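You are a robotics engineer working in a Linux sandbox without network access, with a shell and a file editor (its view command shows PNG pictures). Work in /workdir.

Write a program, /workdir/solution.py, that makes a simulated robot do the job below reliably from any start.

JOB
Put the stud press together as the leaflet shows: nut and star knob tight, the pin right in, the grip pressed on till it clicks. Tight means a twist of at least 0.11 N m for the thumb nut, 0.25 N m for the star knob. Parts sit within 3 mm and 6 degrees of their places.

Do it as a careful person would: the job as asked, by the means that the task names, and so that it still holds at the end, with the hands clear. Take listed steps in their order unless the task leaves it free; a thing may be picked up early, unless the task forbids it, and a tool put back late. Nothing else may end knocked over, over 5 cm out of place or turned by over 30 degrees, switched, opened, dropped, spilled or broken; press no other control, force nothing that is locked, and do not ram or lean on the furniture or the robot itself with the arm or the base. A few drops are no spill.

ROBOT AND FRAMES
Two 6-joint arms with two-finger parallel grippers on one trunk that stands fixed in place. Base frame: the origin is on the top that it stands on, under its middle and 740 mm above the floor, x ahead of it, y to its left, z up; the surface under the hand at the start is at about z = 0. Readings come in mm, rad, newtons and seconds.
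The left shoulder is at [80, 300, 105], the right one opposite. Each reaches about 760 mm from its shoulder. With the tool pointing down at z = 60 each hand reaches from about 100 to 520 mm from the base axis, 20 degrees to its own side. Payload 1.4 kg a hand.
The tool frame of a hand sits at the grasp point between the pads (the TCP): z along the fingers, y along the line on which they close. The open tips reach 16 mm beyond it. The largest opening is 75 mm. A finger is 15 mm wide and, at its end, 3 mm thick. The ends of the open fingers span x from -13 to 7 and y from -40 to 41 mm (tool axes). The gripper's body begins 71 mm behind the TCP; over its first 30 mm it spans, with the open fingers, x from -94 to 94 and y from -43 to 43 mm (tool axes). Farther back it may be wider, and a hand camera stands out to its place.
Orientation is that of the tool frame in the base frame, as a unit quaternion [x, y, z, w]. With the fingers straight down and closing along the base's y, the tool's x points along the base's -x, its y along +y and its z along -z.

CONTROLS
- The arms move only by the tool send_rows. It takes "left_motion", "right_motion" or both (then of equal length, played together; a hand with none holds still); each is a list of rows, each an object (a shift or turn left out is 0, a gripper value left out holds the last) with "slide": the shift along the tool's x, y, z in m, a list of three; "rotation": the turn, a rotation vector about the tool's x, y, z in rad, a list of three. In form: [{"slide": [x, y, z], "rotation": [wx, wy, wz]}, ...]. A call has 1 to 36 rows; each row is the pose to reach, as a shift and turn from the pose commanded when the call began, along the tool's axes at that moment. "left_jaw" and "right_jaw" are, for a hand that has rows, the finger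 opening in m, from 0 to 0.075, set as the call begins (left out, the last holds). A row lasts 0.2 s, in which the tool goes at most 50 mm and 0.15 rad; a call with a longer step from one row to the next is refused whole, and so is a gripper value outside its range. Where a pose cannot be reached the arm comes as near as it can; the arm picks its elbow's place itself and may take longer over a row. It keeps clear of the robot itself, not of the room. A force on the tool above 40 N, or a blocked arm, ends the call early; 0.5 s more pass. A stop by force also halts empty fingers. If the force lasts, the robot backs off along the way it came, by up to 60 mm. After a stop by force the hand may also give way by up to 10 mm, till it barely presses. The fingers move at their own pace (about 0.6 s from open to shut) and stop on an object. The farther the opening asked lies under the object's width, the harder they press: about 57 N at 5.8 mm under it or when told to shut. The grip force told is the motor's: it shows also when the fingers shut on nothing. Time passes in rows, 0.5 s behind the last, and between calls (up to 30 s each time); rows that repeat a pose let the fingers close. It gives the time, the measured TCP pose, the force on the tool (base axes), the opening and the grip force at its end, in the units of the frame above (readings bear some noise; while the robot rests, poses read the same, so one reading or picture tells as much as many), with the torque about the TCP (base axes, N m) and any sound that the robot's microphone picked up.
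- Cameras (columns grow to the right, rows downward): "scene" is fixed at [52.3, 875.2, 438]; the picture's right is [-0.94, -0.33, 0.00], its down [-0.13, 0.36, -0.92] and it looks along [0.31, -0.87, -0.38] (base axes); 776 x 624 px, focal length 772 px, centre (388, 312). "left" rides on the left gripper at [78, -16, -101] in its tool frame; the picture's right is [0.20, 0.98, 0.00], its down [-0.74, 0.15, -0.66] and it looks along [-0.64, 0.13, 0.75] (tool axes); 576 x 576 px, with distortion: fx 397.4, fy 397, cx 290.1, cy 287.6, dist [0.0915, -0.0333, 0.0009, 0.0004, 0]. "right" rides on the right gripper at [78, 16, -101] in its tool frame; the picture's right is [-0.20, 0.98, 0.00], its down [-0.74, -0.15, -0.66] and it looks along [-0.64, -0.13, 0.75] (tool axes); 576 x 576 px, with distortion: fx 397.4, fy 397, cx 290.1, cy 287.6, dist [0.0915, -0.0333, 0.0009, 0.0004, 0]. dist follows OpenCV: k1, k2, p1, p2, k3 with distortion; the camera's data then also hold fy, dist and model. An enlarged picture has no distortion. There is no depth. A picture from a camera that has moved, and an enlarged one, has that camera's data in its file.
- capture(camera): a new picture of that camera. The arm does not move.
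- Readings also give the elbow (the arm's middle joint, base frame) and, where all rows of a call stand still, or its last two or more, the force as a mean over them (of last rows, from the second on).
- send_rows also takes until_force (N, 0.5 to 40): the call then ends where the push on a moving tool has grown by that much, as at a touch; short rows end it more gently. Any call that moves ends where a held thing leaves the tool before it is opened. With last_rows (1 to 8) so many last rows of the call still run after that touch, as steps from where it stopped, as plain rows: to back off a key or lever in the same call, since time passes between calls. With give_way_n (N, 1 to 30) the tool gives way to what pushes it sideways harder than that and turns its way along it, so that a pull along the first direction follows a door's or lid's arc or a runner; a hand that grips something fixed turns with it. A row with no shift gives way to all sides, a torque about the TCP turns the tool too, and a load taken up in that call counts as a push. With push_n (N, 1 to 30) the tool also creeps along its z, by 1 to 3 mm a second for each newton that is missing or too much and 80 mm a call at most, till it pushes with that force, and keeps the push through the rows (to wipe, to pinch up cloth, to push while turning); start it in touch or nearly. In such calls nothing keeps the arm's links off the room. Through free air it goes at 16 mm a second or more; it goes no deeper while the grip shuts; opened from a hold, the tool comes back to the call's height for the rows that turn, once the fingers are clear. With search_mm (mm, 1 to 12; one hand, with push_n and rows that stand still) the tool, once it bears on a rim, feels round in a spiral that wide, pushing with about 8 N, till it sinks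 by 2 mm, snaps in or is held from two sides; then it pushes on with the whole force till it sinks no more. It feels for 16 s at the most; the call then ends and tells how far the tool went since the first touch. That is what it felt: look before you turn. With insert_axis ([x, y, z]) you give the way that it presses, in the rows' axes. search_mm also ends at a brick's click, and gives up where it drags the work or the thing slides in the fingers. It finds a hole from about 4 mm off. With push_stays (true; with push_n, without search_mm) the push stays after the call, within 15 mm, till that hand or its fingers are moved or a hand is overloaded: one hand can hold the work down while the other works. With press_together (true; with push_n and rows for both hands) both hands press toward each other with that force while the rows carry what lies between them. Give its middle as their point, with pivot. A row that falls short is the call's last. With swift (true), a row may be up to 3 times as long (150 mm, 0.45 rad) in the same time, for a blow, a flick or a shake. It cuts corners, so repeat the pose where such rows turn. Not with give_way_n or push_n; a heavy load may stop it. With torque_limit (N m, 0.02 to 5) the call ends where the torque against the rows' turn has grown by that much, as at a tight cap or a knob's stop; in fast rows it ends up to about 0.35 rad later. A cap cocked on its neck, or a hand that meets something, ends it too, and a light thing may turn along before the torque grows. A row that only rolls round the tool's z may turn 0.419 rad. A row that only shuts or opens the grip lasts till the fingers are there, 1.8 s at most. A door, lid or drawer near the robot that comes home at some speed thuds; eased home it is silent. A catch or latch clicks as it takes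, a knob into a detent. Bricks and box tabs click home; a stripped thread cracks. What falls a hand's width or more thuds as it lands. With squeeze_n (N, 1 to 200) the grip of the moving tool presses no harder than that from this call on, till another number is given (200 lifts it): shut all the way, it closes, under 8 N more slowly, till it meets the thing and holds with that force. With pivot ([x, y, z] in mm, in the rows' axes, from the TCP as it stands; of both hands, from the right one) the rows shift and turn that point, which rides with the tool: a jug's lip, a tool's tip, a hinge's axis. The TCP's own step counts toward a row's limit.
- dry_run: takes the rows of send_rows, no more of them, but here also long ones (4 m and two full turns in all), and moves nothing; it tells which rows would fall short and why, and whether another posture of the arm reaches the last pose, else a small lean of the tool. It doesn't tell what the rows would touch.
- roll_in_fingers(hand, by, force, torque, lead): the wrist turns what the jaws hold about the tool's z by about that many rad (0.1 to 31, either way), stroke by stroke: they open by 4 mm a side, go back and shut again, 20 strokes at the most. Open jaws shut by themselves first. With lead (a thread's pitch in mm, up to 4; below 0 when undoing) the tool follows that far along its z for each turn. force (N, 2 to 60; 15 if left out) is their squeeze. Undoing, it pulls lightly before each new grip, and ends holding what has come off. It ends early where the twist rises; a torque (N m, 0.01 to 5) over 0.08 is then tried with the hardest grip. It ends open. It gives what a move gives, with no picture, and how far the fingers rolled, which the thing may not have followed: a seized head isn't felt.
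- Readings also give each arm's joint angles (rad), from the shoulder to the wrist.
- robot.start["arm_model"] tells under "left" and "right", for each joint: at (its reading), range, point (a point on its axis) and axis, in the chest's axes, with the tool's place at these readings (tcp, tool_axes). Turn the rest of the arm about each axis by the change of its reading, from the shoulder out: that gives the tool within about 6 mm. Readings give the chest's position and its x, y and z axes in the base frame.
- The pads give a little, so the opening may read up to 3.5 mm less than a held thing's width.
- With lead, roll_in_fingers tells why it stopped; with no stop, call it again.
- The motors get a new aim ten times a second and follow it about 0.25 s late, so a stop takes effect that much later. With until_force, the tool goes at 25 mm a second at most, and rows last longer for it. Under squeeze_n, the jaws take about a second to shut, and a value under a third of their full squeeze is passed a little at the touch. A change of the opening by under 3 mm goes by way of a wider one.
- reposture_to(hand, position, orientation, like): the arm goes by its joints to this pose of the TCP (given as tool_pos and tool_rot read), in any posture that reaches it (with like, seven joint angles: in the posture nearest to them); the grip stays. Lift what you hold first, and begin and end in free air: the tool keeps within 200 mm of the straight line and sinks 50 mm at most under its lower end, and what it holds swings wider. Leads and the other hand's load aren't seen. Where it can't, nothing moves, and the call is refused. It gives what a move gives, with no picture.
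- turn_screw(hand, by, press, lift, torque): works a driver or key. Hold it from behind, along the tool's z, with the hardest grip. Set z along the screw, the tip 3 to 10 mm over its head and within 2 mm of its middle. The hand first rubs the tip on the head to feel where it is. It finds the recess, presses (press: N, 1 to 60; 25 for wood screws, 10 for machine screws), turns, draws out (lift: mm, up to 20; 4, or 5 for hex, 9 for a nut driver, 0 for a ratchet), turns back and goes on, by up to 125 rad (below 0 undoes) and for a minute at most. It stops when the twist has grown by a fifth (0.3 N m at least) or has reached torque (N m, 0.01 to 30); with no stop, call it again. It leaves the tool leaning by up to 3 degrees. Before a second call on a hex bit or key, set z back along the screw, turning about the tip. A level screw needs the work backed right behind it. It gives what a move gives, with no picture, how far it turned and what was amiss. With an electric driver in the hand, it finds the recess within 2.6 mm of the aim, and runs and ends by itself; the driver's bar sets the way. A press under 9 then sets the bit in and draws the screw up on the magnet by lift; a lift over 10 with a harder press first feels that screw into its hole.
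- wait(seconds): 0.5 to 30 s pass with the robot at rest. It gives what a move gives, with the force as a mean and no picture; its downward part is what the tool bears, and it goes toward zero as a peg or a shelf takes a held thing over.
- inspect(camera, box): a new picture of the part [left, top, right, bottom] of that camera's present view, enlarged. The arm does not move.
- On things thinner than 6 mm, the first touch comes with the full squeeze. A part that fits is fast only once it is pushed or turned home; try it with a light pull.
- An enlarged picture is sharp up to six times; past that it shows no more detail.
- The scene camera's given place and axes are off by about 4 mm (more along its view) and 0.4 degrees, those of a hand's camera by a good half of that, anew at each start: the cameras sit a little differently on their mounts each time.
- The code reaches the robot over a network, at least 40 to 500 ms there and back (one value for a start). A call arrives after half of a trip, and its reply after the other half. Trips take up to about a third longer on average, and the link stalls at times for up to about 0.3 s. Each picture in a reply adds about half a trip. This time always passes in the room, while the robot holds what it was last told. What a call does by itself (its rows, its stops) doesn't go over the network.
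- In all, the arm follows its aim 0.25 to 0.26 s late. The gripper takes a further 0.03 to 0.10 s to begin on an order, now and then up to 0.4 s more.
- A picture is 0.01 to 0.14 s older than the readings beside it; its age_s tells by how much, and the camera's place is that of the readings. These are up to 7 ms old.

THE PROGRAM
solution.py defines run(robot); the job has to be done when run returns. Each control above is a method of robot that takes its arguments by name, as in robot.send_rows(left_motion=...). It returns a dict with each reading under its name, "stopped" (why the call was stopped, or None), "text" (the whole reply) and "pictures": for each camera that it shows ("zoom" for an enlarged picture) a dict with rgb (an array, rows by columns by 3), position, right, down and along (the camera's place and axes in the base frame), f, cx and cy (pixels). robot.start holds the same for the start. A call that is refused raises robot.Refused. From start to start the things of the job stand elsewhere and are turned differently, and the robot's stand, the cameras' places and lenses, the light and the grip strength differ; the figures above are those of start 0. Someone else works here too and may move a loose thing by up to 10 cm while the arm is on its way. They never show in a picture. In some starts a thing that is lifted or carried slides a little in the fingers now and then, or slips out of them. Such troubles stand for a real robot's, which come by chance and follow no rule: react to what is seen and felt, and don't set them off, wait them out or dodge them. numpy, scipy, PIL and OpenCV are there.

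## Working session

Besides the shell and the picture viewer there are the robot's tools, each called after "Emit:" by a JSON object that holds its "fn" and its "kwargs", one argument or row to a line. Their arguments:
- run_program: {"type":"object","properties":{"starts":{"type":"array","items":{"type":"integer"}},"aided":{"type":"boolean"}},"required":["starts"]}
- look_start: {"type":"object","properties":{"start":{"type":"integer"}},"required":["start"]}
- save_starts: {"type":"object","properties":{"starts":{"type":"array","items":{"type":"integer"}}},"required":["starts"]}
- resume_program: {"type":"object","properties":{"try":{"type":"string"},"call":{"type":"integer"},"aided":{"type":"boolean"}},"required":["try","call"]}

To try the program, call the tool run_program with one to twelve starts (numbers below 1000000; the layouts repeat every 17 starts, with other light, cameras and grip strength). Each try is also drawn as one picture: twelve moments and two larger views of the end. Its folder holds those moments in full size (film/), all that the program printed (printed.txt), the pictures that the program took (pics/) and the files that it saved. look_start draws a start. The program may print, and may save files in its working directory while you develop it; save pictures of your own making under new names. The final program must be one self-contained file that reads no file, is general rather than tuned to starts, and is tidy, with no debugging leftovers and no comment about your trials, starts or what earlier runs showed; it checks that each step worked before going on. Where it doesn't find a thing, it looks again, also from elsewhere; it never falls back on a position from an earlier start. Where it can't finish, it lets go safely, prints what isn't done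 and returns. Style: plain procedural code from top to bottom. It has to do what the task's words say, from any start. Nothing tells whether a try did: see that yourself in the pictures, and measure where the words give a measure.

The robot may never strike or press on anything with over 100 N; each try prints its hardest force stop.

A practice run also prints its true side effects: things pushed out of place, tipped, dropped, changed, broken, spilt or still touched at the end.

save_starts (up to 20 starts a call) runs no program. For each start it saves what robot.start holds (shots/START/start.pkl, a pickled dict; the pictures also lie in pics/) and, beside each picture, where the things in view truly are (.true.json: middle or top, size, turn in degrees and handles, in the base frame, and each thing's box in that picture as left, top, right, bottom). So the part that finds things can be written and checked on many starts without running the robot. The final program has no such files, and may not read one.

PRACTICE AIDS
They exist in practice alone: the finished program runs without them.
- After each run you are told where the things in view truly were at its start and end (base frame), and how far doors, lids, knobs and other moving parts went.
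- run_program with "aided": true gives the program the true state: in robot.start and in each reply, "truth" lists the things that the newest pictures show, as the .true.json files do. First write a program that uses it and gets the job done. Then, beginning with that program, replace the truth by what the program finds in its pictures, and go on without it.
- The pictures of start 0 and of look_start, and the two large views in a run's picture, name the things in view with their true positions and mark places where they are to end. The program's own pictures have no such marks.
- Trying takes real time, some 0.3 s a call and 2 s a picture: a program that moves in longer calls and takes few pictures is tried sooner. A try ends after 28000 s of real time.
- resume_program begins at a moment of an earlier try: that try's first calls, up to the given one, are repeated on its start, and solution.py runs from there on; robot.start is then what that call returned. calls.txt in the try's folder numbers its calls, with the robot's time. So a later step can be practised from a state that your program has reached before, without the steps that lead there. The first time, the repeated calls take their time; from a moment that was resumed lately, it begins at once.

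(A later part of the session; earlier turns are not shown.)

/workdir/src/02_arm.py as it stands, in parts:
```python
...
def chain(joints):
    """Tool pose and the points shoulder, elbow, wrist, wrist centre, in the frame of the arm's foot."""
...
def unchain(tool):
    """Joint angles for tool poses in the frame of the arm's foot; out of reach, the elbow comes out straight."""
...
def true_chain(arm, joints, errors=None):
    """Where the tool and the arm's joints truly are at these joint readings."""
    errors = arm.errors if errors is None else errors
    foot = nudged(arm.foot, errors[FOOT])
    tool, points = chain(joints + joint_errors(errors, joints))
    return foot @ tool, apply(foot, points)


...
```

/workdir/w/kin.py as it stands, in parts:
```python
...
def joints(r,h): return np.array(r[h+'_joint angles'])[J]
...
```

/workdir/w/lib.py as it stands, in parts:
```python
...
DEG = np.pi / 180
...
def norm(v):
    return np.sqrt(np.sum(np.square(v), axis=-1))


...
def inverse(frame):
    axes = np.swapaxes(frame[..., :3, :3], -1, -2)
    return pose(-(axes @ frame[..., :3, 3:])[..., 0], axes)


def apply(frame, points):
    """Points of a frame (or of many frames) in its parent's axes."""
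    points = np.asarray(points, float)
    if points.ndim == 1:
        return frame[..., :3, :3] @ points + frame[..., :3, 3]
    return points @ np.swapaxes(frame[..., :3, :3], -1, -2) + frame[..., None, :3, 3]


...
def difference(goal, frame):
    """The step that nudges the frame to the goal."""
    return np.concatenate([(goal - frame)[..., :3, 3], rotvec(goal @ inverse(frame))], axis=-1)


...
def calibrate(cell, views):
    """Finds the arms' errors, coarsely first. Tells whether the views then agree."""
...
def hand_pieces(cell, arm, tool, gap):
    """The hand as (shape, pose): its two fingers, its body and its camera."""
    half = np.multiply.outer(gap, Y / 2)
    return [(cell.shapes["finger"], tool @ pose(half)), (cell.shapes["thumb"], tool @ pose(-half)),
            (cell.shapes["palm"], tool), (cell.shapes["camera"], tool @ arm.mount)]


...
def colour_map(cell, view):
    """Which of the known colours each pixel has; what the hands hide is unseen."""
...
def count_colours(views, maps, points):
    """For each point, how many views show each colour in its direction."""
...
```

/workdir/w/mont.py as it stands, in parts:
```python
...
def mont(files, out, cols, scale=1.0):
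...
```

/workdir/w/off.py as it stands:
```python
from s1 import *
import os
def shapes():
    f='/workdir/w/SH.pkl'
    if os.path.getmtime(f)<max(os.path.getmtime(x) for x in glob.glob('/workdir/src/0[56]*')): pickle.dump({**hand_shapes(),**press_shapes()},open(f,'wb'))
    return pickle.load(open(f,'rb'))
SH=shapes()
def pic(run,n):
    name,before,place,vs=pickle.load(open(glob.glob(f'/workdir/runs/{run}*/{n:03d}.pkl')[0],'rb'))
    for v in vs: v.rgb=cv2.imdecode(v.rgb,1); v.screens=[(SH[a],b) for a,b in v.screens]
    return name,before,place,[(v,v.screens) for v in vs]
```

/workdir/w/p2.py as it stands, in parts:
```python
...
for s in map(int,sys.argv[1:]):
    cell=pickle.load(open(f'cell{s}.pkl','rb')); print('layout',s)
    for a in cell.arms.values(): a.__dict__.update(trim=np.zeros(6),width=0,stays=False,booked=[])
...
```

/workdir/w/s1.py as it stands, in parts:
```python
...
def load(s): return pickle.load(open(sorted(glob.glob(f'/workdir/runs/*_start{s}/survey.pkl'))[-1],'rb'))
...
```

```bash
cd /workdir/w && cat > q2.py <<'E'
from off import *
def jac(q):
    t0=chain(q)[0]
    return np.array([difference(chain(q+1e-5*e)[0],t0)/1e-5 for e in np.eye(6)])*[1e-3,1e-3,1e-3,1,1,1]
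import matplotlib; matplotlib.use('Agg')
E
python3 -c "import matplotlib" ; cat > q2.py <<'E'
from off import *
def jac(q):
    t0=chain(q)[0]
    return np.array([difference(chain(q+1e-5*e)[0],t0)/1e-5 for e in np.eye(6)])*[1e-3,1e-3,1e-3,1,1,1]
for f in sorted(glob.glob('/workdir/runs/009*/rec.txt')):
    D=np.loadtxt(f); dq=D[:,2:8]-D[:,8:14]; tau=np.array([-jac(r[8:14])@r[14:20] for r in D])
    print(f,len(D))
    for j in range(6):
        ok=np.ones(len(D),bool)
        for it in range(4):
            k,b=np.polyfit(dq[ok,j],tau[ok,j],1); r=tau[:,j]-k*dq[:,j]-b; ok=abs(r)<3*r[ok].std()
        print('  j',j,'k',round(k,1),'b',round(b,3),'res',r[ok].std().round(3),'max dq',abs(dq[:,j]).max().round(3),'max tau',abs(tau[:,j]).max().round(2), 'med|tau|',np.median(abs(tau[:,j])).round(2))
E
python3 q2.py; grep -B1 -A16 'arm was blocked' ../runs/009_start7/replies.txt | head -40 | cut -c1-200
```

```text
/workdir/runs/009_start0/rec.txt 215
  j 0 k 4.8 b -0.068 res 0.167 max dq 0.063 max tau 2.43 med|tau| 0.12
  j 1 k 50.0 b -0.068 res 0.331 max dq 0.062 max tau 3.18 med|tau| 0.2
  j 2 k 49.6 b -0.027 res 0.35 max dq 0.027 max tau 2.83 med|tau| 0.34
  j 3 k 3.5 b 0.04 res 0.188 max dq 0.081 max tau 1.24 med|tau| 0.16
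  j 4 k 9.4 b 0.029 res 0.078 max dq 0.044 max tau 0.55 med|tau| 0.06
  j 5 k 3.8 b -0.008 res 0.049 max dq 0.026 max tau 0.24 med|tau| 0.04
/workdir/runs/009_start13/rec.txt 214
  j 0 k 0.5 b -0.01 res 0.094 max dq 0.035 max tau 0.48 med|tau| 0.06
  j 1 k 8.4 b -0.019 res 0.173 max dq 0.017 max tau 1.4 med|tau| 0.13
  j 2 k 13.1 b -0.008 res 0.318 max dq 0.025 max tau 1.28 med|tau| 0.23
  j 3 k 0.5 b 0.012 res 0.178 max dq 0.023 max tau 1.15 med|tau| 0.12
  j 4 k -0.6 b 0.006 res 0.064 max dq 0.014 max tau 0.16 med|tau| 0.05
  j 5 k 0.5 b -0.0 res 0.038 max dq 0.038 max tau 0.2 med|tau| 0.03
/workdir/runs/009_start7/rec.txt 281
  j 0 k 18.5 b 0.064 res 0.24 max dq 0.139 max tau 5.91 med|tau| 0.15
  j 1 k 17.9 b 0.035 res 0.436 max dq 0.313 max tau 6.49 med|tau| 0.2
  j 2 k 1.2 b 0.076 res 0.609 max dq 0.583 max tau 5.24 med|tau| 0.4
  j 3 k 4.4 b 0.009 res 0.36 max dq 0.972 max tau 4.7 med|tau| 0.23
  j 4 k 5.1 b 0.005 res 0.071 max dq 0.281 max tau 2.18 med|tau| 0.05
  j 5 k 3.1 b -0.004 res 0.072 max dq 0.356 max tau 1.45 med|tau| 0.05
/workdir/runs/009_start8/rec.txt 24
  j 0 k 49.3 b 0.171 res 0.388 max dq 0.063 max tau 3.62 med|tau| 0.14
  j 1 k 14.4 b 0.003 res 0.177 max dq 0.092 max tau 1.4 med|tau| 0.11
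  j 2 k 6.4 b -0.038 res 0.466 max dq 0.011 max tau 1.14 med|tau| 0.34
  j 3 k 14.5 b -0.025 res 0.31 max dq 0.119 max tau 1.88 med|tau| 0.2
  j 4 k -3.5 b 0.001 res 0.084 max dq 0.025 max tau 1.04 med|tau| 0.06
  j 5 k 0.5 b -0.01 res 0.076 max dq 0.02 max tau 0.22 med|tau| 0.04
stops so far: 1
stopped in row 13 (right hand): the arm was blocked; the commanded pose is now the measured one
# 392 inspect {'camera': 'right', 'box': [187, 0, 537, 350]} 
1.69 times; it has an f, cx and cy of its own
# 393 inspect {'camera': 'left', 'box': [180, 14, 357, 190]} 
3.28 times; it has an f, cx and cy of its own
# 394 send_rows {'right_motion': 15} 
t: 858.8
left_tool_pos: [256.9, -4.9, 218.4]
left_tool_rot: [-0.3, 0.828, -0.128, 0.457]
left_ft_force: [0.2, -0.5, 0.0]
left_mean force: [0.0, -0.61, 0.48]
left_torque: [0.04, 0.02, 0.0]
left_finger_gap: 28.5
left_grip_force: 0.0
left_joint angles: [1.312, 0.038, 0.0, 1.604, 1.23, 2.534, 1.868]
left_elbow: [68.0, 271.0, 369.0]
right_tool_pos: [324.1, -61.1, 182.2]
--
stops so far: 2
stopped in row 9 (right hand): the arm was blocked; the commanded pose is now the measured one
# 406 send_rows {'right_motion': 24} 
t: 887.8
left_tool_pos: [257.0, -4.7, 218.0]
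left_tool_rot: [-0.3, 0.828, -0.127, 0.457]
left_ft_force: [-0.8, -0.9, 0.4]
left_mean force: [-0.02, -0.39, 0.28]
left_torque: [-0.03, 0.0, 0.01]
left_finger_gap: 28.5
left_grip_force: 0.1
left_joint angles: [1.312, 0.038, 0.0, 1.606, 1.23, 2.534, 1.868]
left_elbow: [68.0, 271.0, 369.0]
right_tool_pos: [324.5, -59.9, 146.7]
right_tool_rot: [0.612, 0.749, 0.162, -0.196]
right_ft_force: [-3.8, -4.0, 1.0]
right_mean force: [-4.23, -3.64, 0.65]
right_torque: [0.18, -0.11, 0.1]Traceback (most recent call last):
  File "<string>", line 1, in <module>
    import matplotlib
ModuleNotFoundError: No module named 'matplotlib'
```

```bash
cd /workdir/w && ls ../runs/*/survey.pkl; cat > q3.py <<'E'
from off import *
ims=[]
for s in (0,7,13,6,10,3):
    cell,views,_,_=load(s)
    if s in (6,10,3):
        cell2=pickle.load(open(f'cell{s}.pkl','rb')); print(type(cell2))
        cell.shapes=SH
        calibrate(cell,views)
        for v in views:
            arm=cell.arms[v.camera]; v.screens=hand_pieces(cell,arm,true_chain(arm,v.joints)[0],v.gap)[:3]; v.colours=None
    maps=[colour_map(cell,v) for v in views]
    x,y=np.meshgrid(np.arange(800,-80,-3.),np.arange(700,-700,-3.),indexing='ij')
    c=count_colours(views,maps,np.c_[x.ravel(),y.ravel(),0*x.ravel()+1.5]).reshape(*x.shape,7).astype(float)
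    tot=c[...,1:].sum(2)
    im=np.dstack([(tot==0)*120,np.minimum(c[...,1],3)*80,(c[...,1]==0)*np.minimum(tot,3)*80]).astype(np.uint8)
    im[abs(x%100)<3]//=2; im[abs(y%100)<3]//=2
    cv2.putText(im,str(s),(5,20),0,.7,(0,255,255),2); ims.append(im)
mont(ims,'m.png',3)
E
python3 q3.py 2>&1 | grep -v calib
```

```text
../runs/006_start0/survey.pkl
../runs/006_start10/survey.pkl
../runs/006_start12/survey.pkl
../runs/006_start2/survey.pkl
../runs/006_start3/survey.pkl
../runs/006_start4/survey.pkl
../runs/006_start6/survey.pkl
../runs/006_start7/survey.pkl
../runs/006_start8/survey.pkl
../runs/007_start0/survey.pkl
../runs/007_start7/survey.pkl
../runs/009_start0/survey.pkl
../runs/009_start13/survey.pkl
../runs/009_start7/survey.pkl
<class 'types.SimpleNamespace'>
<class 'types.SimpleNamespace'>
<class 'types.SimpleNamespace'>
```

View /workdir/w/m.png

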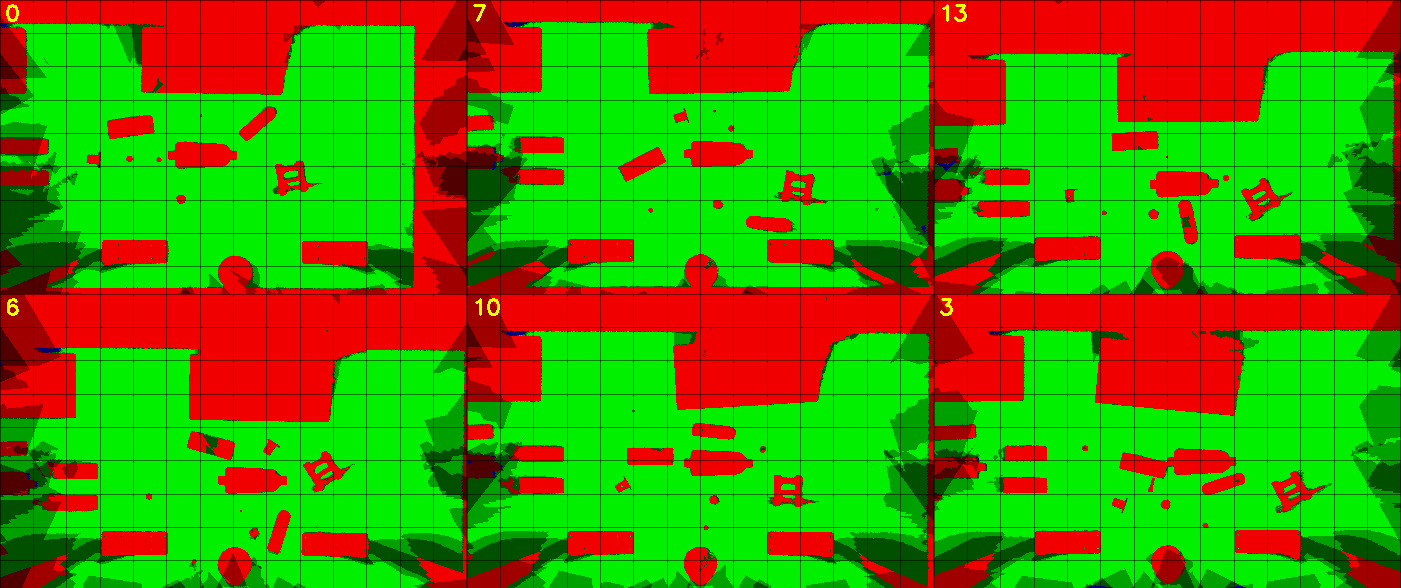

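```bash
cd /workdir/w && cat > q2.py <<'E'
from off import *
def jac(q):
    t0=chain(q)[0]
    return np.array([difference(chain(q+1e-5*e)[0],t0)/1e-5 for e in np.eye(6)])*[1e-3,1e-3,1e-3,1,1,1]
np.set_printoptions(precision=3,suppress=True,linewidth=200)
for f in sorted(glob.glob('/workdir/runs/009*/rec.txt')):
    D=np.loadtxt(f); dq=D[:,2:8]-D[:,8:14]; tau=np.array([-jac(r[8:14])@r[14:20] for r in D])
    k=np.flatnonzero((norm(D[:,14:17])>5.5)&(abs(dq).max(1)>0.03))[:11]
    print(f)
    for i in k: print(i,dq[i],tau[i].round(2),np.where(abs(dq[i])>0.018,tau[i]/dq[i],0).round().astype(int))
E
python3 q2.py
```

```text
/workdir/runs/009_start0/rec.txt
22 [-0.034  0.06  -0.005 -0.048  0.     0.005] [-2.43  0.74 -1.04 -1.22  0.55  0.24] [71 12  0 25  0  0]
149 [-0.002 -0.014 -0.027 -0.038 -0.    -0.001] [-0.1  -2.66 -2.59 -1.15  0.08 -0.01] [ 0  0 94 31  0  0]
153 [-0.001 -0.038 -0.019 -0.072  0.004 -0.001] [ 0.01 -3.18 -2.83 -1.24  0.02 -0.02] [  0  84 151  17   0   0]
214 [-0.001 -0.017 -0.015 -0.035  0.025  0.005] [ 0.26 -1.76 -2.09 -0.81  0.23  0.12] [ 0  0  0 23  9  0]
/workdir/runs/009_start13/rec.txt
/workdir/runs/009_start7/rec.txt
246 [-0.001 -0.011 -0.008  0.074  0.01  -0.   ] [-0.1  -0.65 -0.46  0.8   0.22  0.02] [ 0  0  0 11  0  0]
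253 [-0.015 -0.015 -0.037 -0.114 -0.057  0.021] [-1.02 -1.37 -2.27 -1.13 -0.36  0.26] [ 0  0 61 10  6 13]
254 [-0.019 -0.017 -0.042 -0.159 -0.051  0.035] [-0.88 -1.2  -2.42 -1.42 -0.38  0.35] [46  0 57  9  8 10]
255 [-0.021 -0.02  -0.045 -0.187 -0.045  0.046] [-1.49 -1.5  -3.26 -1.97 -0.36  0.47] [70 74 72 11  8 10]
257 [-0.023 -0.01  -0.037 -0.193 -0.017  0.045] [-1.31 -0.46 -1.83 -1.38  0.08  0.39] [57  0 50  7  0  9]
258 [-0.031 -0.004 -0.038 -0.239  0.008  0.058] [-2.01 -0.06 -2.26 -2.    0.43  0.58] [65  0 59  8  0 10]
259 [-0.038 -0.006 -0.034 -0.288  0.027  0.079] [-2.37  0.06 -2.46 -2.32  0.54  0.64] [62  0 73  8 20  8]
260 [-0.041 -0.004 -0.038 -0.328  0.051  0.094] [-2.93  0.32 -2.7  -2.65  0.79  0.8 ] [72  0 72  8 15  9]
261 [-0.045  0.003 -0.044 -0.367  0.073  0.114] [-3.32  0.49 -3.14 -3.09  0.91  0.98] [74  0 71  8 13  9]
262 [-0.054  0.005 -0.043 -0.404  0.082  0.126] [-3.93  0.57 -3.29 -3.34  1.14  1.05] [73  0 76  8 14  8]
263 [-0.055  0.008 -0.046 -0.432  0.111  0.138] [-4.15  1.35 -3.14 -3.56  1.44  1.16] [75  0 68  8 13  8]
/workdir/runs/009_start8/rec.txt
22 [-0.063  0.092  0.004 -0.119 -0.003  0.005] [-3.62  1.4  -1.14 -1.88  1.04  0.22] [57 15  0 16  0  0]
```

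```bash
cd /workdir && X='settle\|anchor' W=170 w/L 009_start13 'before nut' 'XXXX' | head -50; cd w; cat > q4.py <<'E'
from off import *
K=np.array([75,75,75,9.5,10,9.5])
def yielding(joints,point,force):
    places=apply(chain(joints[...,None,:]+1e-3*np.eye(7,6,-1))[0],point)
    return (places[...,1:,:]-places[...,:1,:])@force/K
for f in sorted(glob.glob('/workdir/runs/00[79]*/snap_*.pkl')):
    n,cell=pickle.load(open(f,'rb'))
    for arm in cell.arms.values():
        if arm.holds and arm.holds.name in('head','ram','guide','die'):
            dq=unchain(inverse(arm.foot)@arm.aim)-arm.motors; u=yielding(arm.joints,apply(arm.grasp,arm.holds.shape.middle),Z)
            print(f[14:],arm.holds.name,dq/DEG,u/DEG,(dq@u/(u@u)).round(2))
E
python3 q4.py
```

```text
[344] SNAP before nut call 180 t 392.70 cpu 83.50
[358] close nut 2 match 0.87 [-0.05 -0.07 0.7 -0. 0. -1.79] [162.83 191.16 0.54]
[359] plan nut 1.71 pick_up left 0
[366] hover nut left match 0.87 113.42 [0.28 -0.49 -0. -0. 0. -0.11]
[370] shut 19.60 of 20.40 58.10 [-0.05 -0.21 -0.15 -0.04 0.06 0.27]
[374] grasp nut 1 match 0.87 [-1.61 -0.25 0.59 0.01 0.25 0.] gap 19.60
[378] plan nut 4.71 put_down left 24
[387] grasp nut 1 match 0.87 [0.15 -0.13 -0.15 0.01 0.15 0.] gap 19.60
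[403] close nut 2 match 0.85 [1.38 -3.57 0.32 -0. 0. 3.35] [268.38 147.12 0.32]
[404] plan nut 1.71 pick_up left 24
[407] hover nut left match 0.88 113.56 [0.17 0.44 -0. 0. 0. -0.03]
[411] shut 19.80 of 20.40 57.40 [0.9 -0.66 -0.57 -0. -0.07 0.21]
[417] grasp nut 1 match 0.83 [0.11 -0.21 0.55 0.01 0.64 0.] gap 19.80
[417] plan nut 4.71 put_down left 24
[426] grasp nut 1 match 0.87 [0.2 -0.12 -0.33 0.01 -0.21 0.] gap 19.80
[438] close nut 2 match 0.86 [-1.1 -0.33 0.66 -0. 0. -1.09] [259.21 166.59 0.66]
[439] plan nut 1.71 pick_up left 24
[443] hover nut left match 0.87 113.97 [0.55 1.33 -0. 0. -0. 0.]
[448] shut 19.60 of 20.40 58.10 [-0.44 1.27 -0.11 -0.06 0.27 -0.07]
[453] grasp nut 1 match 0.85 [-0.93 -0.24 1.09 0.01 0.79 0.] gap 19.60
[453] plan nut 4.71 put_down left 24
[458] grasp nut 1 match 0.86 [0.05 -0.12 -0.1 -0. -0.05 0.] gap 19.60
[472] close nut 2 match 0.77 [-0.11 -0.73 0.6 -0.01 -0. -0.18] [260.21 166.19 0.6]
[472] plan nut 1.71 pick_up left 24
[476] hover nut left match 0.87 113.83 [-0.2 1.13 -0. 0. 0. -0.01]
[480] shut 19.30 of 20.40 58.20 [-0.23 0.46 -0.06 0.07 -0.04 -0.06]
[486] grasp nut 1 match 0.83 [-1.04 -0.25 1.17 0.01 0.48 0.] gap 19.30
[486] plan nut 4.71 put_down left 24
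[495] grasp nut 1 match 0.87 [0.11 -0.12 -0.14 0.01 -0.13 0.] gap 19.30
[511] close nut 2 match 0.76 [-0.72 0.32 0.7 -0. 0. 1.31] [259.6 167.24 0.7]
[511] plan nut 1.71 pick_up left 24
[515] hover nut left match 0.87 113.34 [-0.17 -0.42 -0. -0. 0. -0.08]
[518] shut 19.30 of 20.40 58.10 [-0.64 0.23 -0.47 -0.28 -0.18 -0.29]
[523] grasp nut 1 match 0.86 [-1.69 -0.22 0.77 0.01 0.57 0.] gap 19.30
[523] TROUBLE no way was found to get the nut to its place
007_start0/snap_105.pkl die [-0.07 -0.31 -0.19  0.23 -0.1   0.04] [-0.   -0.27 -0.18  0.11  0.17 -0.01] 0.87
007_start0/snap_249.pkl die [-0.07 -0.01 -0.23  0.1  -0.13 -0.16] [-0.   -0.28 -0.21 -0.16 -0.23  0.02] 0.31
007_start0/snap_250.pkl die [-0.07 -0.01 -0.23  0.1  -0.13 -0.16] [-0.   -0.28 -0.21 -0.16 -0.23  0.02] 0.31
007_start0/snap_406.pkl guide [-0.37 -0.43 -0.07  0.19 -0.41 -0.06] [-0.   -0.21 -0.17  0.15 -0.16  0.01] 1.61
007_start0/snap_513.pkl head [-0.18 -2.02 -1.31 -3.75  0.1  -0.26] [ 0.   -0.4  -0.3  -0.9   0.03  0.  ] 4.31
007_start0/snap_777.pkl ram [-0.13 -0.87  0.16 -0.63  0.68 -0.54] [ 0.   -0.24 -0.18  0.07  0.95  0.  ] 0.78
007_start7/snap_104.pkl die [-0.18 -0.61 -0.24  0.05 -0.03 -0.19] [ 0.   -0.17 -0.18  0.07  0.49 -0.  ] 0.43
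007_start7/snap_179.pkl guide [-0.01 -0.23  0.24 -0.24 -0.13 -0.05] [ 0.   -0.4  -0.23 -0.3  -0.32 -0.02] 0.37
007_start7/snap_361.pkl ram [ 0.   -0.27  0.   -0.4  -0.21 -0.11] [ 0.   -0.2  -0.22 -0.22 -0.27  0.  ] 0.95
007_start7/snap_570.pkl ram [ 0.01  0.17 -0.51 -0.35 -0.04 -0.08] [ 0.   -0.34 -0.25 -0.54 -0.    0.  ] 0.55
007_start7/snap_571.pkl ram [ 0.01  0.17 -0.51 -0.35 -0.04 -0.08] [ 0.   -0.34 -0.25 -0.54 -0.    0.  ] 0.55
009_start0/snap_104.pkl die [-0.12 -0.58 -0.14  0.17 -0.23 -0.11] [ 0.   -0.27 -0.21 -0.11  0.24 -0.01] 0.61
009_start0/snap_151.pkl guide [-0.13 -0.3  -0.19  0.19  0.07 -0.07] [ 0.   -0.21 -0.17  0.14 -0.15  0.01] 0.96
009_start0/snap_248.pkl head [-0.03 -2.17 -1.07 -4.15  0.23 -0.06] [ 0.   -0.4  -0.3  -0.9   0.03  0.  ] 4.63
009_start13/snap_105.pkl die [-0.05 -0.24 -0.5   0.22 -0.01  0.04] [ 0.   -0.26 -0.18  0.06  0.25 -0.01] 0.99
009_start13/snap_155.pkl guide [-0.2   0.32 -0.61  0.22 -0.24 -0.18] [ 0.   -0.11 -0.19  0.02  0.01  0.  ] 1.63
009_start7/snap_104.pkl die [-0.11 -0.37 -0.16  0.38  0.14 -0.03] [ 0.   -0.17 -0.14  0.4   0.39  0.  ] 0.81
009_start7/snap_160.pkl guide [ 0.02  0.01  0.19 -0.08 -0.23 -0.15] [-0.   -0.4  -0.22 -0.29 -0.34 -0.02] 0.15
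009_start7/snap_365.pkl head [ 0.06 -0.6  -0.45  4.72  1.   -0.07] [-0.   -0.09 -0.06  0.91  0.17  0.01] 5.22
```

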